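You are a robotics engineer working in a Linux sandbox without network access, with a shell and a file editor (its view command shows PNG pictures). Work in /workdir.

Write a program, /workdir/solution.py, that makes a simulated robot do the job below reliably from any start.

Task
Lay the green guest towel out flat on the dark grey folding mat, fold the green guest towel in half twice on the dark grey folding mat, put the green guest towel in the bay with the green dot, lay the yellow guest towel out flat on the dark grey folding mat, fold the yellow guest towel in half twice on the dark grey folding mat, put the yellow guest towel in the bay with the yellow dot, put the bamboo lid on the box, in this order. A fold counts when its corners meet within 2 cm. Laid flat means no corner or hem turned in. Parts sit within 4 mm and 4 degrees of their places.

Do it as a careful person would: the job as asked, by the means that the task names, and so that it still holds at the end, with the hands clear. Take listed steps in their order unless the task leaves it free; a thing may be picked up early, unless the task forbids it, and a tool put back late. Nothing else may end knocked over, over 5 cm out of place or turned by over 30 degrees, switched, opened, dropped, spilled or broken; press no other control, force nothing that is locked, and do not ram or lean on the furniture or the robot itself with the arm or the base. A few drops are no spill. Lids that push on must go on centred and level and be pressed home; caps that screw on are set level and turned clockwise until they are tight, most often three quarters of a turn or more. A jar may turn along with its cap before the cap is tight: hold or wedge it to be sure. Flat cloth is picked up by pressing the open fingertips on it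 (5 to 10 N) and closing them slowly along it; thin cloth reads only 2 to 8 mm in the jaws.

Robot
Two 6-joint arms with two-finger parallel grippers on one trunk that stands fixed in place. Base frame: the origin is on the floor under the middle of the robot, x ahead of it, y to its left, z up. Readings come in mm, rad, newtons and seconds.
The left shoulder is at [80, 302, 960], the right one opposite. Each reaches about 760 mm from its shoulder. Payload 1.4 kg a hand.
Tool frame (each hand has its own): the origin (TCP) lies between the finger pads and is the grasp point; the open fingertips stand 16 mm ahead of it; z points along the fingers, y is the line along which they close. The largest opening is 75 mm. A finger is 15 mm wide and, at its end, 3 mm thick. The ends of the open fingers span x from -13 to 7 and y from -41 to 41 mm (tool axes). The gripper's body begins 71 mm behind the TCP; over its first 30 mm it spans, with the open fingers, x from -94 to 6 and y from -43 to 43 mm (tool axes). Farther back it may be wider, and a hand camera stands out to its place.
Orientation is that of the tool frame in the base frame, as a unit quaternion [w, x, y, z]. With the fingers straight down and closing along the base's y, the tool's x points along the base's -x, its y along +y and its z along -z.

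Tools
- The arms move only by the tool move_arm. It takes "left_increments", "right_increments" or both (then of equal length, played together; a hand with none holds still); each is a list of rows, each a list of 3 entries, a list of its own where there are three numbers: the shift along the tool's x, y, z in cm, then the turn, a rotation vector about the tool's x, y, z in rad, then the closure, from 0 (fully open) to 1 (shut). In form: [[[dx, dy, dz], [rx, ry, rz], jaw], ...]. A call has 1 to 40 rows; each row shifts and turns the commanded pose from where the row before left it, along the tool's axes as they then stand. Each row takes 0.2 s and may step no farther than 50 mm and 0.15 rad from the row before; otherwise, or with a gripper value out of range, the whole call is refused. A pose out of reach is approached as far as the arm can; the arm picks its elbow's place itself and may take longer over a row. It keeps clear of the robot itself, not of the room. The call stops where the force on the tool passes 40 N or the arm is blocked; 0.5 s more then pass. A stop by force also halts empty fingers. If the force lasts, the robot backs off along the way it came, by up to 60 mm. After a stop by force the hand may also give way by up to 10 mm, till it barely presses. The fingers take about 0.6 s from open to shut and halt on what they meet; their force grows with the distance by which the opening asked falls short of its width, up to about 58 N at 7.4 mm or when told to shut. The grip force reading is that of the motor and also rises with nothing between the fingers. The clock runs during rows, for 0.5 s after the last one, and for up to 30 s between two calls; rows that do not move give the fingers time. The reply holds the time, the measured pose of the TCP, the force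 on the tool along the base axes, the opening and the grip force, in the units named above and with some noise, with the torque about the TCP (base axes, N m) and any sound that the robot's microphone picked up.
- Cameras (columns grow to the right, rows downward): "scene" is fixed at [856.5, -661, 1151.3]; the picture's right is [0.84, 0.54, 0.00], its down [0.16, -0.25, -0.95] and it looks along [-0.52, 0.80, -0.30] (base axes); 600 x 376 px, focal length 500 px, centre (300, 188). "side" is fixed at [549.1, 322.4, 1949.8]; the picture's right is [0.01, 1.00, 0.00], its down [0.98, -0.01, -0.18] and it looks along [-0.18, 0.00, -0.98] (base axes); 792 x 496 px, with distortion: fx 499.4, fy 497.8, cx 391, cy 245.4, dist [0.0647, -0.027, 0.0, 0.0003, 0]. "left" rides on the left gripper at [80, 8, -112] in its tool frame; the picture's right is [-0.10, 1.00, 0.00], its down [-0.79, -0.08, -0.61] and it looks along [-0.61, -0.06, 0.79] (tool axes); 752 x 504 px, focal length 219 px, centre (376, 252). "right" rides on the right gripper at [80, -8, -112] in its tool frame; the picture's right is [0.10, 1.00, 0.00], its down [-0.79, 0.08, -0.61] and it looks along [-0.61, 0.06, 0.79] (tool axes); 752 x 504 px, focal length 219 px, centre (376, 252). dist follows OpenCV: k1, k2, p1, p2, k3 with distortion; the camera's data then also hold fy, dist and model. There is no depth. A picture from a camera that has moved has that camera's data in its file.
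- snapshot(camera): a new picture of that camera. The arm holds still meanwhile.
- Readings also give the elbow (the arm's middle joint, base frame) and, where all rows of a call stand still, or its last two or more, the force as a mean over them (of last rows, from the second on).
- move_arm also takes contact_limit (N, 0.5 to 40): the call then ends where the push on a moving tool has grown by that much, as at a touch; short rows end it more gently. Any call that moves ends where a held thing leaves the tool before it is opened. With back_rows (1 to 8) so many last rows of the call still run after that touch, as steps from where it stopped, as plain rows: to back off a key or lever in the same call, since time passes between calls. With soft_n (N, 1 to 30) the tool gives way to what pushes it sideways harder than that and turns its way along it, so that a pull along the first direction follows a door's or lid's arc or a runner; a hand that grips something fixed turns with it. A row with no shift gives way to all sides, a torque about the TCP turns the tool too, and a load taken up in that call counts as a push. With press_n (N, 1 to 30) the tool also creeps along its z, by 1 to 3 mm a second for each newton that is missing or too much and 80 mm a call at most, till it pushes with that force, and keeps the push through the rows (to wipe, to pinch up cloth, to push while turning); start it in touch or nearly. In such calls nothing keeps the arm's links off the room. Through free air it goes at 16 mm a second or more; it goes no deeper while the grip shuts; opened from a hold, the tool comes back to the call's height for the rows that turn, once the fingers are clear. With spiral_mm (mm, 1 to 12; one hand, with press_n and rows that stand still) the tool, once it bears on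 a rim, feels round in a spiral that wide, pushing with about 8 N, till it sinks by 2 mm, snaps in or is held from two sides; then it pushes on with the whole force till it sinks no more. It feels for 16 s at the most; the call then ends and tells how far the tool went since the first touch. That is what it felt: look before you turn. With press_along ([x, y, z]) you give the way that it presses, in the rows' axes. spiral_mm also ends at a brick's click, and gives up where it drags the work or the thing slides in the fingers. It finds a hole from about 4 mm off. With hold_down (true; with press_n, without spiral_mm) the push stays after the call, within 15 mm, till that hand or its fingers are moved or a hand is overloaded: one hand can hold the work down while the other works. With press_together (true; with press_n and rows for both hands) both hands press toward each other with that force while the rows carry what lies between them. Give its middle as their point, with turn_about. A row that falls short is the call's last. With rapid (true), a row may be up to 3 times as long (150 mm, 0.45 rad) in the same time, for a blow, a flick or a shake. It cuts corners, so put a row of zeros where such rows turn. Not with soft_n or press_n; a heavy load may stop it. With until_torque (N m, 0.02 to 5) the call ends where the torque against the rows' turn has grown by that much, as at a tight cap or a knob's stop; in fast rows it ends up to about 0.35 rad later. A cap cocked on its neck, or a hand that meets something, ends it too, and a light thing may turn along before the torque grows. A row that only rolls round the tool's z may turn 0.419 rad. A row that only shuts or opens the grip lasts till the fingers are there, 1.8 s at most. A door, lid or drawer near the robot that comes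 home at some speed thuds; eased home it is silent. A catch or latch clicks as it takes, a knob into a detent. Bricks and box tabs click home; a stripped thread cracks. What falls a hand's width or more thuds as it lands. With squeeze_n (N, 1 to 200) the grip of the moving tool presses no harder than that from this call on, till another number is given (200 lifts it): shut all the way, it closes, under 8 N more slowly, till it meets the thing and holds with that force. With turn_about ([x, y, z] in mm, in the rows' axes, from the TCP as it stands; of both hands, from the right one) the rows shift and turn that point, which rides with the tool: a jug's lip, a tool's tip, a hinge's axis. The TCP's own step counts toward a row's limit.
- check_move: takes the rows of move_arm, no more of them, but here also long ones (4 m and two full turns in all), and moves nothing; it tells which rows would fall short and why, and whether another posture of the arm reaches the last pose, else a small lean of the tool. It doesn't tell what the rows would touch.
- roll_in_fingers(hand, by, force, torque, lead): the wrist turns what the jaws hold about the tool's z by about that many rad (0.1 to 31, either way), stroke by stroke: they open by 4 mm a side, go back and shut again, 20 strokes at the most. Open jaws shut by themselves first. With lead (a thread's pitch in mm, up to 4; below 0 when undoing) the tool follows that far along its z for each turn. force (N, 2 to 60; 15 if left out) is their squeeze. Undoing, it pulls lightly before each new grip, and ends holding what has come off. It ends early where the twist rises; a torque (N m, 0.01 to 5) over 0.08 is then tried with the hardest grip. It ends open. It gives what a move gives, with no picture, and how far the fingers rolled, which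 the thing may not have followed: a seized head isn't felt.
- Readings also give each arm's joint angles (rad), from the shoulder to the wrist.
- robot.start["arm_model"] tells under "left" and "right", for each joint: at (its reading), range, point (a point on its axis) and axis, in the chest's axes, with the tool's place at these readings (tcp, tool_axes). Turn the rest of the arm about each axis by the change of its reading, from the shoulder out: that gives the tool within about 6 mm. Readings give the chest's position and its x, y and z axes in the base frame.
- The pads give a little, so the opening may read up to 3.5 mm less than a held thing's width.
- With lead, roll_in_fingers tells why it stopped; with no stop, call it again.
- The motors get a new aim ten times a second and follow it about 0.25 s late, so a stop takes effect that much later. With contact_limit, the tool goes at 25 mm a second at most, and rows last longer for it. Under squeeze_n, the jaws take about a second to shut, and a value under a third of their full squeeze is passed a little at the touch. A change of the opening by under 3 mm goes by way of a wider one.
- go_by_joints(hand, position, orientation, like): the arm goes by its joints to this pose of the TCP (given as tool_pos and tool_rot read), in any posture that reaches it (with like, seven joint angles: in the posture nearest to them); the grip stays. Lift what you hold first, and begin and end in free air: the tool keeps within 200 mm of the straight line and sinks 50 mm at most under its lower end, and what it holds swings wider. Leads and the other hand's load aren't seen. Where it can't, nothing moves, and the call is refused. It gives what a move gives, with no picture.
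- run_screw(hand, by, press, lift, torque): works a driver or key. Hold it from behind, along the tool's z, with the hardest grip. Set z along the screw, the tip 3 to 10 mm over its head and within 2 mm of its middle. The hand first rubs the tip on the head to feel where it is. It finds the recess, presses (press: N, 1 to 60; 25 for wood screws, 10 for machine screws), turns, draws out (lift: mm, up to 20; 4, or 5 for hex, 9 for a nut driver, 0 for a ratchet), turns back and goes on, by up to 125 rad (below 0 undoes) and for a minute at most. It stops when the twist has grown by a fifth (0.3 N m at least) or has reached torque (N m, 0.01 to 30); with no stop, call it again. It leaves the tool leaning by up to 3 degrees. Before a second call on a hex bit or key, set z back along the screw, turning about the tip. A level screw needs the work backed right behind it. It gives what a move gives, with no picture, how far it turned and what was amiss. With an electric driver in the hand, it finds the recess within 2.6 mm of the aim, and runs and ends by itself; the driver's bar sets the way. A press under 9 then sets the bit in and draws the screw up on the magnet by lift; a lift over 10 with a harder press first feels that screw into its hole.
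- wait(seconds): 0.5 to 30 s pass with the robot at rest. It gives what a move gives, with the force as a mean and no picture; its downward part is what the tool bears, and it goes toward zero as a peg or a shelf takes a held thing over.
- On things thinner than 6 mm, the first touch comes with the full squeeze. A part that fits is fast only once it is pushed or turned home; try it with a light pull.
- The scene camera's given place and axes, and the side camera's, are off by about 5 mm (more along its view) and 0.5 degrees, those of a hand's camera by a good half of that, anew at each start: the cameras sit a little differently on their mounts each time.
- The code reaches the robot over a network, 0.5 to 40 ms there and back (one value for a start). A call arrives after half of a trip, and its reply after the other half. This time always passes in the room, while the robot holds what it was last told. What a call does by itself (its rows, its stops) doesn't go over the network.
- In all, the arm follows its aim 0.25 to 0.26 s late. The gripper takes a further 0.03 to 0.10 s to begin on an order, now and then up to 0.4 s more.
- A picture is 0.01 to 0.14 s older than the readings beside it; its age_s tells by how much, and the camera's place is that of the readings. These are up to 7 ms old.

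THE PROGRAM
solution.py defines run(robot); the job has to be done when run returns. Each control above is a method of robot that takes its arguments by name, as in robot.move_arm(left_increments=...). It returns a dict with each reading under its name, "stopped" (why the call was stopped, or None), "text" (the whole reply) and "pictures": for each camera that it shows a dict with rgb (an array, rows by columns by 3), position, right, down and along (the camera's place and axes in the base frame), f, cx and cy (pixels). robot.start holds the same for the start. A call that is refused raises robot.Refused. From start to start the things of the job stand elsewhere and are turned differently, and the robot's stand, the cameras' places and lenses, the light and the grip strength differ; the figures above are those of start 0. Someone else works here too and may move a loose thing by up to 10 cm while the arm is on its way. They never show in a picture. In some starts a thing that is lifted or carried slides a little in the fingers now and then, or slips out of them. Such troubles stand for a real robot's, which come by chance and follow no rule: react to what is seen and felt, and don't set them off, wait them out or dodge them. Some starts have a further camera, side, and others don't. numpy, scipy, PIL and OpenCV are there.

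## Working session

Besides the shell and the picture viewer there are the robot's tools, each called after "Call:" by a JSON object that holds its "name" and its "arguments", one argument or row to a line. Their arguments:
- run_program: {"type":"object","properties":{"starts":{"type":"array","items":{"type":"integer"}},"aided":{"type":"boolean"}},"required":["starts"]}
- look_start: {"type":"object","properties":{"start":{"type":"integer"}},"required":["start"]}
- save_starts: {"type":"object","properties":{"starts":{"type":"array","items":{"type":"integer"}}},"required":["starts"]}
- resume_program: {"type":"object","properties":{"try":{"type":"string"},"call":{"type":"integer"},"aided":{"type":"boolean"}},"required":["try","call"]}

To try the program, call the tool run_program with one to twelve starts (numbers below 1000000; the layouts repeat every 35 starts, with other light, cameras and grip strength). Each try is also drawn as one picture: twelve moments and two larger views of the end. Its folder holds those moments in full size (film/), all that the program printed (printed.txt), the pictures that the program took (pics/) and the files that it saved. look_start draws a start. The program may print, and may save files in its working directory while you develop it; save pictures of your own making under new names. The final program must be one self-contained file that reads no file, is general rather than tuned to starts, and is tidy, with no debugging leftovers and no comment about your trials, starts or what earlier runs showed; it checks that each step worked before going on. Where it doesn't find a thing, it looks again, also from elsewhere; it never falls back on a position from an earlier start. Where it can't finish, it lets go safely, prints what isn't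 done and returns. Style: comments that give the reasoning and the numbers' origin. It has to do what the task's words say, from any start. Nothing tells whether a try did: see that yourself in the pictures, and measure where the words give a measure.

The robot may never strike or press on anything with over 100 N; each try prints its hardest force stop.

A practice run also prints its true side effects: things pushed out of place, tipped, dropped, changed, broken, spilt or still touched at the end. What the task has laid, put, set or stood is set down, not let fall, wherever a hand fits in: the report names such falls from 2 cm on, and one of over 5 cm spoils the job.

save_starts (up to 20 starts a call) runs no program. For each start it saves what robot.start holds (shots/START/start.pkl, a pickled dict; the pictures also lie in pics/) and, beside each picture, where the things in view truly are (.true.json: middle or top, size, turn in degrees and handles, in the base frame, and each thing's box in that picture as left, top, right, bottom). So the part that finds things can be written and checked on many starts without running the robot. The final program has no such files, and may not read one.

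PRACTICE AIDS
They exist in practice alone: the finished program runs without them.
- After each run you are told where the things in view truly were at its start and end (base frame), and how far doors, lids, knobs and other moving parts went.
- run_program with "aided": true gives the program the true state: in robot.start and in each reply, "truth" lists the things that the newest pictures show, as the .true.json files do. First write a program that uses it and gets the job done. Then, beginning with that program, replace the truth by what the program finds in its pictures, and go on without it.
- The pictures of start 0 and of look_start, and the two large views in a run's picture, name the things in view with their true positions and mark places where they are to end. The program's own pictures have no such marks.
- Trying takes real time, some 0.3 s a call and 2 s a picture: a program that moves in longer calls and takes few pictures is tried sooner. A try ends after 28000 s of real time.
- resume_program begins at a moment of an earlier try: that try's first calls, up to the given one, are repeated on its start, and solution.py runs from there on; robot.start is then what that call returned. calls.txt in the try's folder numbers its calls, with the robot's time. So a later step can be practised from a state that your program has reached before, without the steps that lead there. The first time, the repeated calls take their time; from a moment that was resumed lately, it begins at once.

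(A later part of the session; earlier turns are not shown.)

```bash
cd /workdir && cat src/f_look.py dev.py
```

```text
# ---------------------------------------------------------------------------------------------
# Looking round
# ---------------------------------------------------------------------------------------------

def aside(arm):
    """Where a hand waits: high on its own side, out of the other one's way."""
    p = vec(270, 360 * arm.side, 1000)
    return Way(p, arm.downward(p, 0, 0.2))


class Watcher(Body):
    """Knows where the mat, the box, the lid and the towels are."""

    def __init__(self, robot):
        super().__init__(robot)
        self.mat = self.work = self.box = self.lid = None
        self.places, self.outlines = {}, {}
        self.waiting = None         # the colour of a towel that lies on the mat until its turn comes
        self.obstacles = None

    @property
    def blocks(self):
        """What the hands must keep clear of."""
        return [block for block in (self.box, self.lid) if block] if self.obstacles is None else self.obstacles

    @contextlib.contextmanager
    def among(self, blocks):
        """Keep clear of these blocks only, for a while."""
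        self.obstacles = blocks
        try:
            yield
        finally:
            self.obstacles = None

    def look(self, arm):
        return placed_view(arm, self.hand_view(arm), self.mat)

    def get_bearings(self):
        """Find the mat, calibrate both arms on it, and find the box, the lid and the towels."""
        views = [self.hand_view(self.arms[HANDS.index(name)], picture) if name in HANDS else View(picture)
                 for name, picture in self.robot.start["pictures"].items()]
        for x, y, yaw in ((280, 200, -0.2), (280, 320, 0.5), (330, 130, -0.6)):
            self.move({arm: Way(p := vec(x, y * arm.side, 1020), arm.downward(p, yaw * arm.side, 0.3), OPEN)
                       for arm in self.arms}, rest=1)
            views += [self.hand_view(arm) for arm in self.arms]
            self.mat, support = find_mat(views)
            if support > 0.3:
                break
        else:
            raise Trouble("the mat was not found")
        self.work = self.choose_work()
        views = self.survey(self.work.p)
        # Unlike postures let the errors of the single joints be told apart.
        for x, y, z, yaw, lean in ((-70, 130, 150, -1.3, 0.1), (30, 120, 190, -0.7, 0.5), (40, 160, 150, 0.3, 0.45),
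                                   (-110, 230, 260, 0.3, 0.15)):
            self.move({arm: Way(p := arm.nearer(self.work.point(x, y * arm.side, z), 0.6),
                                arm.downward(p, self.work.yaw + yaw * arm.side, lean)) for arm in self.arms}, rest=1)
            views += [self.look(arm) for arm in self.arms]
        for side in (0, 1, -1):
            if side:
                views += self.survey(self.mat.point(0, 300 * side))
            with contextlib.suppress(Trouble):
                self.find_box_and_lid(views)
                break
        else:
            raise Trouble("the box and its lid were not found")
        for colour in COLOURS:
            self.places[colour] = self.mat.p
            with contextlib.suppress(Trouble):
                self.outline_in(views[:2], colour)

    def around_mat(self):
        return Block(self.mat.p, self.mat.yaw, self.mat.half + (110, 90), TABLE)

    def choose_work(self):
        """The square of the mat where each hand best reaches its side of a towel. The hands need 60 mm beside the box;
        while another towel waits, the square keeps to the box's half of the mat."""
        def cost(square):
            reach = max(dist(square.point(x, 100 * arm.side), arm.foot) for arm in self.arms for x in (-100, 100))
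            near = square.corners()[:, 0].min()
            tight = sum(max(0, 60 - block.gap(square.corners())) for block in self.blocks)
            crowded = max(0, 85 - self.mat.local(square.p)[1] * self.boxward(self.mat)) if self.waiting else 0
            return reach + 2 * max(0, 295 - near) + 2 * tight + 1.5 * crowded

        return min((Block(self.mat.point(x, y), self.mat.yaw + turn, (TOWEL / 2, TOWEL / 2), TABLE)
                    for x in range(-40, 41, 10) for y in range(-105, 106, 10) for turn in (0, -np.pi / 2, np.pi / 2)), key=cost)

    def boxward(self, block):
        """1 if the box stands to the left of that block, -1 if to its right."""
        return 1 if block.local(self.box.p)[1] > 0 else -1

    def whole_table(self):
        return Block(self.mat.p, self.mat.yaw, self.mat.half + (200, 400), TABLE)

    def find_box_and_lid(self, views):
        """Both are bamboo rectangles of one size; the box is the one with a green dot on its floor."""
        guess = find_case(views, self.whole_table(), BOX_SEEN, [self.mat])[0]
        if max(green_dots(views, guess)) < 0.3:
            guess = find_case(views, self.whole_table(), BOX_SEEN, [self.mat, guess])[0]
        box = refine_case(views, Block(guess.p, guess.yaw, CASE, BOX_TOP), TABLE, 20)[0]
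        dots = green_dots(views, box)
        if max(dots) < 0.3:
            raise Trouble("the box with its dots was not found")
        self.box = Block(box.p, box.yaw + np.pi * (dots[1] > dots[0]), CASE, BOX_TOP)        # green lies toward -x
        self.lid = self.lid_in(views, self.whole_table(), 0, [self.mat, self.box])

    def box_in(self, views):
        """The box near where it was last seen; its dots may be covered by now."""
        area = Block(self.box.p, self.box.yaw, (330, 250), TABLE)
        guess, score = find_case(views, area, BOX_SEEN)
        if score < 0.6:
            raise Trouble("the box was not found")
        yaw = self.box.yaw + wrap(guess.yaw - self.box.yaw, np.pi)
        box, doubt = refine_case(views, Block(guess.p, yaw, CASE, BOX_TOP), TABLE, 12)
        self.note("box", box, score, doubt)
        if doubt > 2.5:
            raise Trouble("the box's edges were not found")
        return box

    def lid_in(self, views, area, rise, without):
        """The lid within an area; rise is the height of what it lies on."""
        guess, score = find_case(views, area, TABLE + rise + PLUG + PLATE, without, flat=True)
        lid, doubt = refine_case(views, guess, TABLE + rise + PLUG, 8)
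        self.note("lid", lid, score, doubt)
        if score < 0.55 or doubt > 2.5:
            raise Trouble("the lid was not found")
        return lid

    def survey(self, target, turn=0.0, close=False):
        """A picture by each hand, which shows 240 mm round the target (close: 150 mm) short of the fingers."""
        height, back = (900, 10) if close else (1045, 92)
        ways = {}
        for arm in self.arms:
            yaw = self.work.yaw + turn - 0.2 * arm.side
            p = at(target, height) - back * heading(yaw) + 115 * arm.side * heading(self.work.yaw + np.pi / 2)
            p = arm.nearer(vec(max(p[0], 270), p[1], p[2]), 0.45)
            # The camera stands 110 mm behind and 85 mm over the TCP; the target is to show well short of the fingers.
            sight = np.arctan2((target - p) @ heading(yaw) + 110, p[2] + 85 - TABLE)
            ways[arm] = Way(p, arm.downward(p, yaw, np.clip(sight - 0.15, 0.2, 0.55)), OPEN, 0)
        self.reach(ways)
        return [self.look(arm) for arm in self.arms]

    def peer(self, target, offset, height):
        """A picture of the target by whichever hand best holds its camera this high over a place offset from it."""
        eye = at(target + offset, TABLE + height)
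        options = []
        for arm, turn, lean in itertools.product(self.arms, np.arange(-2.0, 2.1, 0.25), (-0.25, 0, 0.25)):
            with contextlib.suppress(Trouble):
                R = facing(arm.outward(eye) + turn, lean)
                for _ in range(2):
                    R = arm.leaned(eye - R @ Arm.CAMERA, R, room=0.2)
                p = eye - R @ Arm.CAMERA
                behind, beside, depth = (target - eye) @ R
                # The picture begins 0.19 rad short of the tool's z, and the fingers hide it from 0.55 rad on.
                seen = np.arctan2(-behind, depth)
                if -0.04 < seen < 0.42 and abs(beside) < 0.8 * depth and can_stand(arm, p, R, self.blocks, OPEN):
                    options.append((abs(seen - 0.25) + 0.1 * abs(turn) + dist(p, arm.foot) / 2000, arm, Way(p, R, OPEN, 0)))
        for _, arm, way in sorted(options, key=lambda option: option[0])[:12:2]:
            if route := self.route({arm: way}):
                self.move(route, rest=1)
                return self.look(arm)
        raise Trouble("no camera can be held over the folded towel")

    def route(self, ways, then=()):
        """Waypoints through free air to these poses, after which the poses in then can follow; None if there are none.

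        A hand that has no part in it is put aside. The arms go at once if they pass each other, else one makes way.
        """
        ways = {arm: ways.get(arm) or aside(arm) for arm in self.arms}
        high = {arm: Way(at(arm.goal[0], max(arm.goal[0][2], 880))) for arm in self.arms}
        routes = [{arm: [ways[arm]] for arm in self.arms}, {arm: [high[arm], ways[arm]] for arm in self.arms}]
        routes += [{arm: [high[arm], Way(), ways[arm], Way()], other: [high[other], aside(other), Way(), ways[other]]}
                   for arm, other in (self.arms, self.arms[::-1])]
        for route in routes:
            if self.allows({arm: route[arm] + [poses.get(arm, Way()) for poses in then] for arm in self.arms}):
                return route
        return None

    def reach(self, ways):
        route = self.route(ways)
        if route is None:
            raise Trouble("no free way for the arms")
        self.move(route, rest=1)

    def towel(self, colour, close=False):
        """The towel's outline. If part of it is hidden, it is looked at from elsewhere as well."""
        views, shape = [], None
        clinging = dict.fromkeys(self.arms, 0)
        for turn, fallback in ((0, self.places[colour]), (0.35, self.mat.point(0, 130)), (-0.35, self.mat.point(0, -130))):
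            views += self.survey(shape.middle if shape else fallback, turn, close and not turn)
            pair = [view.without(self.blocks) for view in views[-2:]]
            for arm, view, second in zip(self.arms, pair, pair[::-1]):
                clinging[arm] += at_fingertip(arm, view, second, colour)
                if clinging[arm] == 2:
                    raise Snag(arm)
            if self.waiting not in (None, colour):
                with contextlib.suppress(Trouble):
                    self.outline_in(views, self.waiting)
            try:
                shape = self.outline_in(views, colour)
            except Trouble:
                continue
            if turn or (shape.whole and not any(clinging.values())):
                return shape
        raise Lost(f"the {colour} towel was not found")

    def outline_in(self, views, colour):
        shape = towel_shape(views, colour, self.around_mat(), self.blocks)
        self.places[colour], self.outlines[colour] = shape.middle, shape.outline
        return shape

    def apart_from_other(self, colour, spot):
        """How far a spot is from the outline of the other towel; negative on that towel."""
        return min((-cv2.pointPolygonTest(np.float32(outline[:, :2]), tuple(spot[:2]), True)
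                    for name, outline in self.outlines.items() if name != colour), default=np.inf)
import time, pickle, glob, os
def load():
    src=''.join(open(f).read() for f in sorted(glob.glob('/workdir/src/*.py')))
    return src
import linecache; _s=load(); linecache.cache['src']=(len(_s),None,_s.splitlines(True),'src'); exec(compile(_s,'src','exec'),globals())
class Rec:
    """wraps the robot: logs calls, saves pictures with the truth"""
    def __init__(s,robot):
        s._r=robot; s.start=robot.start; s.Refused=robot.Refused; s.f=open('log.txt','w'); s.t0=time.time(); s.last=robot.start; s.truth={}; s.n=0; s.tag=''; s.shots=[]; s.quiet=False
        s._t(robot.start)
    def _t(s,r):
        for t in r.get('truth') or []: s.truth[t['name']]=t
    def T(s,name): return [t for n,t in s.truth.items() if name in n][0]
    def corners(s,c='green'): return np.array(s.T(c+' guest')['own_corners'])
    def log(s,*a): print('[%.0f/%.1f]'%(time.time()-s.t0,s.last['time']),*[np.round(x,1).tolist() if isinstance(x,np.ndarray) else (round(x,2) if isinstance(x,float) else x) for x in a],file=s.f,flush=True)
    def tlog(s,c):
        t=s.T(c+' guest'); s.log('   truth',c,np.array(t['own_corners']).astype(int).tolist(),t['lies_open'],t['top_z'])
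    def __getattr__(s,name):
        def f(**k):
            r=getattr(s._r,name)(**k); s._t(r); s.calls=getattr(s,'__dict__').get('calls',0)+1
            if name=='snapshot':
                c=k['camera']; P=r['pictures'][c]; s.n+=1; fn=f's{s.n:03d}_{s.tag}_{c}.png'
                cv2.imwrite(fn,np.asarray(P['rgb'])[...,::-1])
                s.shots.append(dict(file=fn,cam=c,call=s.calls,pic={a:b for a,b in P.items() if a!='rgb'},truth=list(s.truth.values()),r={a:b for a,b in s.last.items() if a not in('pictures','truth','text','arm_model')}))
                pickle.dump(s.shots,open('shots.pkl','wb'))
            elif 'time' in r:
                s.last=r
                odd=[l[:150] for l in r['text'].split('\n') if any(w in l for w in('short','sound','heard','stopped'))]
                if odd or not s.quiet:
                    s.log('#%d'%s.calls,*[x for h in HANDS if h+'_increments' in k for x in(h[0].upper(),len(k[h+'_increments']),np.array(r[h+'_tool_pos']).round().astype(int),'F',np.array(r.get(h+'_mean force',r[h+'_wrist_force'])),'w',r[h+'_grip_width'],r[h+'_grip_force'])],*odd)
            return r
        return f
TOP=[c for c in (globals().get(n) for n in('Job','Packer','Folder','Spreader')) if c][0]
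def startno(): return int(os.getcwd().split('start')[-1].split('_')[0])
def runno(): return int(os.getcwd().split('/')[-1][:3])
class TimeUp(Exception): pass
class Dev(TOP):
    def __init__(s,robot,state=None):
        s.rec=Rec(robot); s.rec.quiet=True; super().__init__(s.rec); s.log=s.rec.log; s.states={}; s.nshape=0; s.viewids=[]
        if state:
            run,call=state; S=pickle.load(open(glob.glob('/workdir/runs/%s/states.pkl'%run)[0],'rb')); d=S[max(k for k in S if k<=call)]
            s.rec.calls=call; s.rec.truth={**d['truth'],**s.rec.truth}
            for a,(e,i) in zip(s.arms,d['arms']): a.errors,a.information=e,i; a.resync(); a.jaw=1. if a.width<20 else a.jaw
            for k in('mat','work','box','lid'): setattr(s,k,Block(*d[k]))
            s.places=d['places']
    def layers(s,c,N,E,tag):
        """L1..L4 relative to their mean; the order is fixed after fold 1"""
        if not s.aided(): return
        C=s.tc(c)
        if tag=='F2' or not hasattr(s,'ord'):
            if hasattr(s,'C1'):
                A=s.C1; e=(A-A.mean(0))@E; fx=sorted([k for k in range(4) if e[k]>0],key=lambda k:A[k,2]); mv=sorted([k for k in range(4) if e[k]<=0],key=lambda k:-A[k,2]); s.ord=fx+mv
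                if len(s.ord)==4: D=A[s.ord]; s.log('   strip: L2-L1',np.round([(D[1]-D[0])@E,(D[1]-D[0])@N]).astype(int),'L3-L4',np.round([-(D[2]-D[3])@E,(D[2]-D[3])@N]).astype(int))
            else: s.ord=list(np.argsort(C[:,2]))
        C=C[s.ord]; D=C-C[:2].mean(0)
        s.log('  ',tag.ljust(8),'e',np.round(D@E).astype(int),'n',np.round(D@N).astype(int),'z',C[:,2].astype(int)-740,'XY',round(max(dist(a,b) for a in C for b in C)),'top',int(s.rec.T(c+' guest')['top_z'])-740)
    def open_corners(s,c,corner,N,E,drop):
        r=super().open_corners(c,corner,N,E,drop)
        if drop>LAYER:
            try: s.peer(corner-128*N,10*E,215 if s.box.covers(corner) else 175); s.closeups[-1]['crease']=s.rec.n; pickle.dump(s.closeups,open('closeups.pkl','wb'))
            except Trouble as t: pass
        return r
    def call(s,control,**k):
        if (time.time()-s.rec.t0>s.cap or os.path.exists('/workdir/STOP')) and all(a.jaw<0.9 for a in s.arms): raise TimeUp()
        return super().call(control,**k)
    cap=1e9; nfold=0
    def job(s,cap):
        s.cap=cap
        try: s.work_through(); s.log('FINISHED')
        except TimeUp: s.log('time up')
        except Exception: import traceback; s.log('CRASH',traceback.format_exc())
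    def take_out(s,c): s.log('TAKE OUT'); return super().take_out(c)
    def get_bearings(s): super().get_bearings(); s.report()
    def save(s):
        if s.lid:
            s.states[s.rec.calls]=dict(arms=[(a.errors,a.information) for a in s.arms],places=dict(s.places),truth=dict(s.rec.truth),**{k:(b.p,b.yaw,b.half,b.top) for k in('mat','work','box','lid') for b in [getattr(s,k)]})
            pickle.dump(s.states,open('states.pkl','wb'))
    def look(s,arm):
        v=super().look(arm); s.rec.shots[-1]['fit']=(v.p,v.R,v.fits); pickle.dump(s.rec.shots,open('shots.pkl','wb')); s.viewids.append(s.rec.n); s.save(); return v
    def towel(s,c,**k):
        s.viewids=[]; s.colour=c; return super().towel(c,**k)
    def own(s,p):
        """truth -> the program's frame"""
        m=s.rec.T('folding mat'); return (np.array(p,float)-m['top'])@rot(UP*np.radians(m['yaw']+90))@s.mat.R.T+s.mat.p
    def tc(s,c): return s.own(s.rec.corners(c))
    def aided(s): return bool(s.rec.truth)
    def report(s):
        if not s.aided(): return
        m=s.rec.T('folding mat'); out=['mat',s.mat.p[:2]-m['top'][:2],np.degrees(s.mat.yaw)-m['yaw']-90,'work',s.mat.local(s.work.p)[:2],round(np.degrees(s.work.yaw-s.mat.yaw))]
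        for n,b in(('towel box',s.box),('lid',s.lid)):
            t=s.rec.T(n); out+=[n,(b.p-s.own(t['centre']))[:2],wrap(np.degrees(b.yaw-s.mat.yaw)-t['yaw']+m['yaw'],180)]
        s.log(*out,'fits',[x['fit'][2] for x in s.rec.shots if 'fit' in x])
    def note(s,kind,*a):
        if kind=='shape':
            c,sh,tips=a; s.nshape+=1; s.colour=c; t=s.rec.T(c+' guest') if s.aided() else None
            C=s.tc(c) if t else np.zeros((0,3)); s.C=C
            s.log('SHAPE',s.nshape,'#%d'%s.rec.calls,c,'area %.2f'%(sh.area/62500),'whole' if sh.whole else 'PART',*(['open',t['lies_open'],'top',int(t['top_z'])] if t else []),*(['far-left-near-right',np.linalg.norm(q-np.roll(q,1,0),axis=1).astype(int),'diag',int(dist(q[0],q[2])),int(dist(q[1],q[3]))] if tips is not None and (q:=np.roll(tips,-int(np.argmax(s.work.local(tips)@vec(1,1,0))),0)) is not None else []),'at',s.work.local(sh.middle)[:2].astype(int))
            s.rec.f.flush(); s.shapes=getattr(s,'shapes',[])+[dict(n=s.nshape,colour=c,views=list(s.viewids),C=C,call=s.rec.calls,grips=[],truth=t,middle=sh.middle)]; pickle.dump(s.shapes,open('shapes.pkl','wb'))
        elif kind=='choice':
            s.shapes[-1]['grips']=a[1]; s.shapes[-1].setdefault('tried',[]).append(a); pickle.dump(s.shapes,open('shapes.pkl','wb'))
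            s.log('   choice',float(a[0]),*[('c' if k else 'h')+('%d:%d'%(d.argmin(),d.min()) if len(d) else '') for p,k in a[1] for d in [np.linalg.norm((s.C-p)[:,:2],axis=1)]])
        elif kind=='pinched':
            if s.aided():
                for x in a[0]: s.look(x)
                C=s.tc(s.colour); T=[x.pose[0]+TIP*x.pose[1][:,2] for x in a[0]]; y=[x.pose[1][:,1] for x in a[0]][0]; y=y*np.sign(y@(heading(s.work.yaw)+heading(s.work.yaw+np.pi/2))); m=np.mean(T,0)
                s.log('   pinched: corners along closing line',np.round((C-m)@y).astype(int),'miss',*[np.round(t-sp)[:2].astype(int) for t,(sp,_) in zip(T,a[0].values())])
        elif kind=='folded':
            c,k,sh,b,ex=a; s.log('FOLD%d'%k,'#%d'%s.rec.calls,c,'size',b.half*2,'filled',float(ex),'area %.3f'%(sh.area/62500),'yaw',int(np.degrees(b.yaw-s.work.yaw))); s.C1=s.tc(c) if k==1 and s.aided() else getattr(s,'C1',None); s.C1 is None and delattr(s,'C1')
            s.folds=getattr(s,'folds',[])+[dict(k=k,colour=c,views=list(s.viewids),C=s.tc(c) if s.aided() else None,call=s.rec.calls,block=(b.p,b.yaw,b.half),excess=ex)]; pickle.dump(s.folds,open('folds.pkl','wb'))
        elif kind=='closeup':
            s.closeups=getattr(s,'closeups',[])+[dict(zip('colour corner N E boxed drop outward'.split(),a),view=s.rec.n,call=s.rec.calls,C=s.tc(a[0]) if s.aided() else None)]; pickle.dump(s.closeups,open('closeups.pkl','wb'))
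        elif kind=='corners': s.closeups[-1]['seen']=a[0]
        elif kind=='resting': s.closeups[-1]['resting']=a[0]; pickle.dump(s.closeups,open('closeups.pkl','wb'))
        elif kind=='apart':
            f=s.closeups[-1]; C=f['C']
            if C is not None and f['drop']==LAYER: C=C[np.argsort([dist(c,f['corner']) for c in C])[:2]]
            s.log('CHECK','bay' if f['boxed'] else 'strip' if f['drop']==LAYER else 'stack','#%d'%s.rec.calls,'seen',round(a[0]),'only',round(farthest(f['seen'])),'true',round(farthest(C)) if C is not None else '?','tol',a[1],'out',f['outward'])
        elif kind=='layers': s.layers(*a)
        elif kind=='stage':
            if s.aided() and getattr(s,'trace',0): s.rec.tag=a[0]; a[0]=='top' or s.hand_view(a[1]); s.rec.tag='end'
            if s.aided() and (getattr(s,'trace',0) or a[0]=='top'):
                tag,arm,E,N=a[:4]; A=s.C1; e=(A-A.mean(0))@E; o=sorted([k for k in range(4) if e[k]>0],key=lambda k:A[k,2])+sorted([k for k in range(4) if e[k]<=0],key=lambda k:-A[k,2])
                C=s.tc(s.colour)[o]; D=C-arm.tip; F=np.c_[E,N,UP]
                s.log('  ',tag.ljust(8),'tip',np.round((arm.tip-at(A.mean(0),740))@F).astype(int),'lean %.2f'%(arm.pose[1][:,2]@N),'e',np.round(D@E).astype(int),'n',np.round(D@N).astype(int),'z',C[:,2].astype(int)-740,*(['seen-true',np.round((a[4]-C[:2].mean(0))@F[:,:2]),'seen-end',np.round((a[4]-a[5])@F[:,:2])] if tag=='top' else []))
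        elif kind in('stowed','over bay'):
            s.layers(*a,kind)
            if s.aided() and kind=='stowed': s.log('STOWED #%d'%s.rec.calls,'off bay (e,n)',(s.own(s.rec.T(a[0]+' guest')['centre'])-s.bay(a[0]))@np.c_[a[2],a[1]],'box moved',(s.own(s.rec.T('towel box')['centre'])-s.box.p)@np.c_[a[2],a[1]])
        elif kind=='room':
            s.log('ROOM #%d'%s.rec.calls,a[0],'area %.2f'%(a[1].area/62500),'depth',float(a[2])); s.shapes=getattr(s,'shapes',[])+[dict(n=0,colour=a[0],views=list(s.viewids),C=s.tc(a[0]) if s.aided() else np.zeros((0,3)),middle=a[1].middle,call=s.rec.calls,grips=[])]
        elif kind=='end':
            arm,way,flap,d=a; s.log('   end',arm.name,'way',int(round(way@s.work.R[:,1])),'flap',float(flap),'moved',float(d@way),'z',float(arm.tip[2]-740))
        elif kind=='box':
            s.log('BOX #%d'%s.rec.calls,'score',a[1],'doubt',a[2],'moved',(a[0].p-s.box.p)[:2],*(['est-true',(a[0].p-s.own(s.rec.T('towel box')['centre']))[:2]] if s.aided() else []))
        elif kind=='lid':
            s.log('LID #%d'%s.rec.calls,'score',a[1],'doubt',a[2]); s.box and s.lidlog(a[0])
        elif kind=='lifted':
            s.aided() and s.hand_view(a[0]); s.log('   hand',a[0].pose[0],'F',a[0].force,'w',a[0].width); s.lidlog(s.box)
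        else: s.log('  ',kind,*a)
    def lidlog(s,b):
        if s.aided():
            t=s.rec.T('lid'); x=s.rec.T('towel box'); m=s.rec.T('folding mat')
            s.log('   est-true',(b.p-s.own(t['centre']))[:2],wrap(np.degrees(b.yaw-s.mat.yaw)-t['yaw']+m['yaw'],180),'lid-box',np.subtract(t['centre'],x['centre'])[:2],wrap(t['yaw']-x['yaw'],180),'z',t['foot_top_z'],'tilt',t['tilt'],'box',np.subtract(x['centre'],m['top'])[:2])
    def pinch(s,stands,*a,**k):
        try: return super().pinch(stands,*a,**k)
        finally: s.log('   pinch',a[0] if a else '',*[(x.name[0],x.width,s.reply[x.name+'_grip_force']) for x in stands])
    def rel(s,n,c='green',tag=''):
        if not s.aided(): return
        C=s.tc(c); e=np.cross(UP,n); D=C-C.mean(0); t=s.rec.T(c+' guest')
        s.log('  ',tag,'n',np.round(D@n).astype(int),'e',np.round(D@e).astype(int),'z',C[:,2].astype(int)-740,'xy',round(max(dist(a,b) for a in C for b in C)),'3d',round(max(np.linalg.norm(a-b) for a in C for b in C)),t['lies_open'],int(t['top_z']))
```

```bash
cd /workdir && cat src/c_clear.py && cat story.py f2s.py cu.py
```

```text
# ---------------------------------------------------------------------------------------------
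# Clearance
# ---------------------------------------------------------------------------------------------

BEAM_FRONT, BEAM_END, BEAM_TOP = 170.0, 430.0, 866.0       # the robot's own beam with its margin, as check_move reports it


class Block:
    """An upright block on the table: middle, turn, half sizes, and the height of its top."""

    def __init__(self, middle, yaw, half, top):
        self.p, self.yaw, self.R, self.half, self.top = at(middle, TABLE), yaw, rot(UP * yaw), vec(*half), top

    def local(self, points):
        return (points - self.p) @ self.R

    def point(self, x, y, z=0.0):
        return self.p + self.R @ vec(x, y, z)

    def covers(self, points, margin=0.0):
        return (np.abs(self.local(points)[..., :2]) <= self.half + margin).all(-1)

    def corners(self):
        return np.array([self.point(*(self.half * (x, y)), z) for x in (-1, 1) for y in (-1, 1) for z in (0, self.top - TABLE)])

    def gap(self, points):
        """Distance from the nearest of the points; negative inside."""
        over = np.c_[np.abs(self.local(points)[:, :2]) - self.half, points[:, 2] - self.top]
        return float((np.linalg.norm(np.maximum(over, 0), axis=1) + np.minimum(over.max(1), 0)).min())


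def hand_points(p, R, width):
    """Points on the outside of the fingers, the gripper's body and the camera."""
    t = np.linspace(0, 1, 7)[:, None]
    wedge = np.vstack([(1 - t) * (x0, 3, 16) + t * (x1, 24, -60) for x0, x1 in ((7, 7), (-3, -44), (-13, -94))])
    wedge[:, 1] += width / 2
    camera = Arm.CAMERA + vec((20, 0, 0), (0, 25, 0), (0, -25, 0), (-35, 0, 0))
    return np.vstack([wedge, wedge * (1, -1, 1), camera]) @ R.T + p


def camera_height(p, R):
    """Over the table; the camera's housing reaches some 20 mm round its middle."""
    return (p + R @ Arm.CAMERA)[2] - 20 - TABLE


def arm_balls(arm, p, R):
    """The hand, wrist and forearm as a row of balls: their middles and radii."""
    elbow, hinge, wrist = arm.chain(p, R)[0][2:5]
    hand = vec((-3, 0, 0), (-20, 0, -35), (-15, 20, -75), (-15, -20, -75), (-68, 20, -75), (-68, -20, -75),
               (-44, 0, -125), (30, 0, -112), Arm.CAMERA) @ R.T + p
    forearm = [hinge + (elbow - hinge) * t for t in (0, 0.3, 0.6)]
    return np.vstack([hand, wrist, forearm]), vec(25, 38, 44, 44, 44, 44, 38, 15, 29, 48, 50, 42, 42)


def arms_gap(first, second):
    """Free distance between two sets of balls."""
    return float((np.linalg.norm(first[0][:, None] - second[0], axis=2) - first[1][:, None] - second[1]).min())


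def clears_beam(p, R, width):
    points = hand_points(p, R, width)
    return not ((points[:, 0] < BEAM_FRONT) & (np.abs(points[:, 1]) < BEAM_END) & (points[:, 2] < BEAM_TOP)).any()


def touching(spot, R, height=0.0):
    """The TCP's place when the fingertips are this high over a spot of the table."""
    return at(spot, TABLE + height) - R[:, 2] * TIP


def can_stand(arm, p, R, blocks, width, push=0.0):
    """Whether the hand reaches this pose and the one 25 mm over it, clear of the beam and the blocks."""
    error = arm.tool_error(p, R)
    return (all(arm.chain(*nudged(p + UP * rise, R, -error))[2] > 0.1 for rise in (0, 25))
            and all(block.gap(hand_points(p, R, width)) > 4 for block in blocks)
            and clears_beam(*arm.command_for(p, R, push), width))


def level_lean(arm, spot, yaw, blocks, width, lean=0.0, height=0.0):
    """The lean, as near to the given one as can be, with which both fingertips stand on a spot; else None.

    The hand leans about its closing line only, which keeps the tips level. Past 0.75 rad the camera would
    come down on the table.
    """
    leans = sorted(np.arange(-0.45, 0.76, 0.075), key=lambda angle: abs(angle - lean))
    for angle in leans:
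        R = facing(yaw, angle)
        p = touching(spot, R, height)
        if arm.chain(p, R)[2] > 0 and can_stand(arm, p, R, blocks, width, PINCH_PUSH):
            return angle
    return None


# ---------------------------------------------------------------------------------------------
# Moving
# ---------------------------------------------------------------------------------------------

class Way:
    """A waypoint. What is left out stays as it was; width is the opening in mm, push in N."""

    def __init__(self, p=None, R=None, width=None, push=None):
        self.p, self.R, self.width, self.push = p, R, width, push

    def after(self, last):
        return Way(*(old if new is None else new for new, old in zip(vars(self).values(), vars(last).values())))

    def toward(self, end, t):
        return Way(self.p + (end.p - self.p) * t, self.R @ rot(rotvec(self.R.T @ end.R) * t),
                   self.width + (end.width - self.width) * t, self.push + (end.push - self.push) * t)


def commands_along(arm, path):
    """The commands that take an arm along a path of true poses, the first of which is its present one."""
    return [Way(*arm.command, path[0].width, 0)] + [Way(*arm.command_for(way.p, way.R, way.push), way.width, 0)
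                                                    for way in path[1:]]


def row(here, there):
    """The row of move_arm that leads from one command to the next."""
    return [(here.R.T @ (there.p - here.p) / 10).tolist(), rotvec(here.R.T @ there.R).tolist(),
            float(np.clip(1 - there.width / OPEN, 0, 1))]


class Body:
    """Moves both arms along waypoints given as true poses, and takes their pictures."""

    blocks = ()

    def __init__(self, robot):
        self.robot = robot
        self.reply = robot.start
        self.left, self.right = self.arms = [Arm(name, robot.start) for name in HANDS]

    def other(self, arm):
        return self.right if arm is self.left else self.left

    def plan(self, ways, step=45.0, rows=1):
        """One pose per row for each arm; each leg takes at least so many rows (0.2 s each) of at most step mm."""
        ways = {arm: way if isinstance(way, list) else [way] for arm, way in ways.items()}
        paths = {arm: [Way(*arm.goal, OPEN * (1 - arm.jaw), arm.push)] for arm in ways}
        for leg in range(max(map(len, ways.values()))):
            ends = {arm: (way[leg] if leg < len(way) else Way()).after(paths[arm][-1]) for arm, way in ways.items()}
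            count = int(np.ceil(max(max(rows, np.linalg.norm(end.p - paths[arm][-1].p) / step,
                                        np.linalg.norm(rotvec(paths[arm][-1].R.T @ end.R)) / max(0.135, step / 333))
                                    for arm, end in ends.items())))
            for arm, end in ends.items():
                paths[arm] += [paths[arm][-1].toward(end, (k + 1) / count) for k in range(count)]
        for arm, path in paths.items():
            for way in path[1:]:
                way.R = arm.leaned(way.p, way.R, room=0.05)
            gaps = [min([camera_height(way.p, way.R)] + [block.gap(hand_points(way.p, way.R, way.width))
                                                         for block in self.blocks]) for way in path]
            if min(gaps[1:]) < min(0, gaps[0] - 1):
                raise Trouble(f"the {arm.name} hand would hit something")
        gaps = [arms_gap(*(arm_balls(arm, paths[arm][k].p, paths[arm][k].R) if arm in paths else arm_balls(arm, *arm.goal)
                           for arm in self.arms)) for k in range(len(next(iter(paths.values()))))]
        if min(gaps[1:]) < min(-4, gaps[0] - 3):
            raise Trouble("the arms would meet")
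        return paths

    def allows(self, ways):
        """Whether these waypoints keep clear of the things on the table and, as the robot says, of the robot."""
        try:
            self.plan(ways)
            rows = {}
            for arm, path in self.plan(ways, step=150).items():
                path = commands_along(arm, path)
                rows[arm.name + "_increments"] = [row(a, b) for a, b in zip(path, path[1:])]
            return "would fall short" not in self.robot.check_move(**rows)["text"]
        except (Trouble, self.robot.Refused):
            return False

    def move(self, ways, step=45.0, rows=1, rest=0, **options):
        """ways: {arm: Way or list of Ways}, played together; rest rows follow for the arms to come to a stand."""
        paths = self.plan(ways, step, rows)
        for arm, path in paths.items():
            if np.linalg.norm(path[-1].p - path[0].p) > 100:
                arm.trim = np.zeros(6)
        self.play({arm: commands_along(arm, path) for arm, path in paths.items()}, rest, options)
        for arm, path in paths.items():
            arm.goal, arm.push = (path[-1].p, path[-1].R), path[-1].push

    def settle(self, arms, tolerance=1.5):
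        """Friction leaves a hand up to a centimetre off its goal: add what is missing to the command."""
        for _ in range(5):
            misses = {arm: np.r_[arm.goal[0] - arm.pose[0], rotvec(arm.goal[1] @ arm.pose[1].T)] for arm in arms}
            misses = {arm: miss for arm, miss in misses.items()
                      if np.linalg.norm(miss[:3]) > tolerance or np.linalg.norm(miss[3:]) > 0.015 * tolerance}
            if not misses:
                return
            for arm, miss in misses.items():
                arm.trim = np.clip(arm.trim + miss, *np.outer((-1, 1), (30, 30, 30, 0.1, 0.1, 0.1)))
            self.move({arm: Way() for arm in misses})

    def play(self, commands, rest, options):
        """Send commanded poses as rows, split where they exceed a row's 50 mm or 0.15 rad."""
        rows = {arm: [] for arm in commands}
        for k in range(1, len(next(iter(commands.values())))):
            legs = {arm: path[k - 1:k + 1] for arm, path in commands.items()}
            parts = int(np.ceil(max(max(np.linalg.norm(b.p - a.p) / 49.5, np.linalg.norm(rotvec(a.R.T @ b.R)) / 0.148, 1)
                                    for a, b in legs.values())))
            for arm, (a, b) in legs.items():
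                rows[arm] += [row(a.toward(b, part / parts), a.toward(b, (part + 1) / parts)) for part in range(parts)]
        for arm in rows:
            rows[arm] += [[[0, 0, 0], [0, 0, 0], rows[arm][-1][2]]] * rest
        for first in range(0, len(next(iter(rows.values()))), 40):
            self.call("move_arm", **{arm.name + "_increments": r[first:first + 40] for arm, r in rows.items()}, **options)
            for arm in rows:
                arm.jaw = rows[arm][first:first + 40][-1][2]
            why = self.reply["stopped"] or ("as far as the arm can" in self.reply["text"] and "out of reach")
            if why:
                self.call("move_arm", **{arm.name + "_increments": [[[0, 0, 0], [0, 0, 0], arm.jaw]] * 2 for arm in rows})
                for arm in rows:
                    arm.resync()
                raise Trouble(f"a move ended early: {why}")
        for arm, path in commands.items():
            arm.command = path[-1].p, path[-1].R

    def call(self, control, **arguments):
        try:
            self.reply = getattr(self.robot, control)(**arguments)
        except self.robot.Refused as refusal:
            raise Trouble(f"refused: {refusal}") from None
        for arm in self.arms:
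            arm.read(self.reply)

    def hand_view(self, arm, picture=None):
        """A picture of the arm's camera, with its own hand and the other arm blanked."""
        view = View(picture or self.robot.snapshot(camera=arm.name)["pictures"][arm.name])
        other = self.other(arm)
        corners = np.vstack([np.eye(3), -np.eye(3)]) * 1.4
        view.hide(hand_hulls(*arm.reading, arm.width) + hand_hulls(*other.reading, other.width)
                  + [middle + radius * corners for middle, radius in zip(*arm_balls(other, *other.reading))])
        return view
import sys,re,glob
for d in sorted(glob.glob('runs/'+sys.argv[1]+'*'),key=lambda d:int(d.split('start')[1])):
    out=[]; last=''
    for l in open(d+'/log.txt'):
        t=re.match(r'\[(\d+)/([\d.]+)\]',l)
        if not t: continue
        last=t[0]
        if 'SHAPE' in l:
            m=re.search(r'(green|yellow) area ([\d.]+)',l); out.append(m[2][1:] if m[2][0]=='0' else m[2])
        elif 'choice' in l: out.append('('+''.join(re.findall(r' ([ch])\d',l))+')')
        elif 'trouble' in l: out.append('!'+l.split('trouble')[1].strip().replace('a move ended early: ','')[:26]+'!')
        elif 'FOLD' in l: out.append('F%s@%d'%(l.split('FOLD')[1][0],float(t[2])))
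        elif re.search(r' (F2|stowed) +e',l): out.append('<'+re.search(r'XY (\d+)',l)[1]+'>')
        elif 'STOWED' in l: out.append('S\n     ')
        elif 'ROOM' in l: out.append('R')
        elif 'CHECK' in l: w=l.split(); out.append('%s:%s/%s'%({'strip':'p','stack':'k','bay':'B'}[w[2]],w[5],w[9]))
        elif 'CRASH' in l or 'FINISHED' in l or 'TAKE OUT' in l: out.append(l.split()[1])
        elif 'pressed' in l: out.append('LID')
    print(d.split('start')[1].ljust(5),' '.join(out),last)
import pickle,glob,sys,re,numpy as np
from dev import *
X=[]
for d in sorted(sum((glob.glob('runs/'+p+'*') for p in sys.argv[1:]),[]),key=lambda d:(d[5:8],int(d.split('start')[1]))):
    try: F=pickle.load(open(d+'/folds.pkl','rb'))
    except: continue
    log=open(d+'/log.txt').read().split('\n')
    for a,b in zip(F,F[1:]):
        if (a['k'],b['k'])!=(1,2) or a['C'] is None: continue
        i=[k for k,l in enumerate(log) if 'FOLD2 #%d '%b['call'] in l][0]
        e=[l for l in log[:i] if '   end ' in l][-1].split(); arm,way,flap,moved=e[2],int(e[4]),float(e[6]),float(e[8])
        p,yaw,half=a['block']; N=heading(yaw); E=heading(yaw+np.pi/2)*way; A,B=a['C'],b['C']; u=(A-p)@E
        fx=sorted([k for k in range(4) if u[k]>0],key=lambda k:A[k,2]); mv=sorted([k for k in range(4) if u[k]<=0],key=lambda k:-A[k,2])
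        if len(fx)!=2: continue
        f=lambda v:np.round([v@E,v@N]).astype(int).tolist()
        print(d[5:].ljust(14),arm.ljust(5),way,'flap %.0f moved %.0f len %.0f'%(flap,moved,2*half[1]),'rest0',f(A[fx].mean(0)-p),'turn0',f(A[mv].mean(0)-p),'rest moved',f(B[fx].mean(0)-A[fx].mean(0)),'landed',f(B[mv].mean(0)-B[fx].mean(0)),'L34',f(B[mv[0]]-B[mv[1]]),'was',f(A[mv[0]]-A[mv[1]]),'XY %d'%farthest(B),'at',p[:2].astype(int))
"""cu.py RUN stack|strip [first] [count]: close-ups with truth (dots) and what was seen (rings)"""
from dev import *
import sys
from mont import mont
from top import masked
def items(prefix,kind):
  for run in sorted(glob.glob('runs/'+prefix+'*'),key=lambda d:(d[5:8],int(d.split('start')[1]))):
    if not os.path.exists(run+'/closeups.pkl'): continue
    S=pickle.load(open(run+'/shots.pkl','rb'))
    for f in pickle.load(open(run+'/closeups.pkl','rb')):
        if f['C'] is None or (f['drop']>LAYER)!=(kind=='stack'): continue
        C=f['C']
        if kind=='strip': C=C[np.argsort([dist(c,f['corner']) for c in C])[:2]]
        yield run,S,f,C[np.argsort(C[:,2])]
if __name__=='__main__':
  ims=[];lab=[]; a=int(sys.argv[3]) if len(sys.argv)>3 else 0; n=int(sys.argv[4]) if len(sys.argv)>4 else 99
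  for run,S,f,C in list(items(sys.argv[1],sys.argv[2]))[a:a+n]:
    v=masked(run,S,f['view']); ax=np.array([f['N'],f['E']]); o=at(C.mean(0),f['corner'][2]); st=np.arange(-48,32,0.25)
    col=v.sample(v.pixels(o+st[:,None,None]*ax[0]+st[:,None]*ax[1])); im=np.exp(np.nan_to_num(col))-4
    im=np.ascontiguousarray(np.clip(im*190/np.percentile(im[...,1],90),0,255).astype(np.uint8)[...,::-1])
    def px(p):
        q=v.p+(p-v.p)*(v.p[2]-o[2])/(v.p[2]-p[2]); return tuple((((q-o)@ax.T)[::-1]+48).__mul__(4).astype(int))
    for k,p in enumerate(C): cv2.circle(im,px(p),3,((255,0,0),(255,255,0),(0,255,255),(0,0,255))[k if len(C)==4 else 3*k],-1)
    try:
        P=Closeup(v,f['colour'],f['corner'],f['N'],f['E'],f['boxed']).corners(f['drop'])
        for k,p in enumerate(P): cv2.circle(im,px(p-UP*f['drop']*(k>0)),8,(255,0,255) if k else (0,0,255),1)
    except Trouble: P=np.zeros((1,3))
    ims.append(im); lab.append('%s#%d %d/%d z%s'%(run[14:],f['call'],farthest(P),farthest(C),(C[:,2]-740).astype(int).tolist()))
  mont(ims,'view/a.png',5,320,lab)
```

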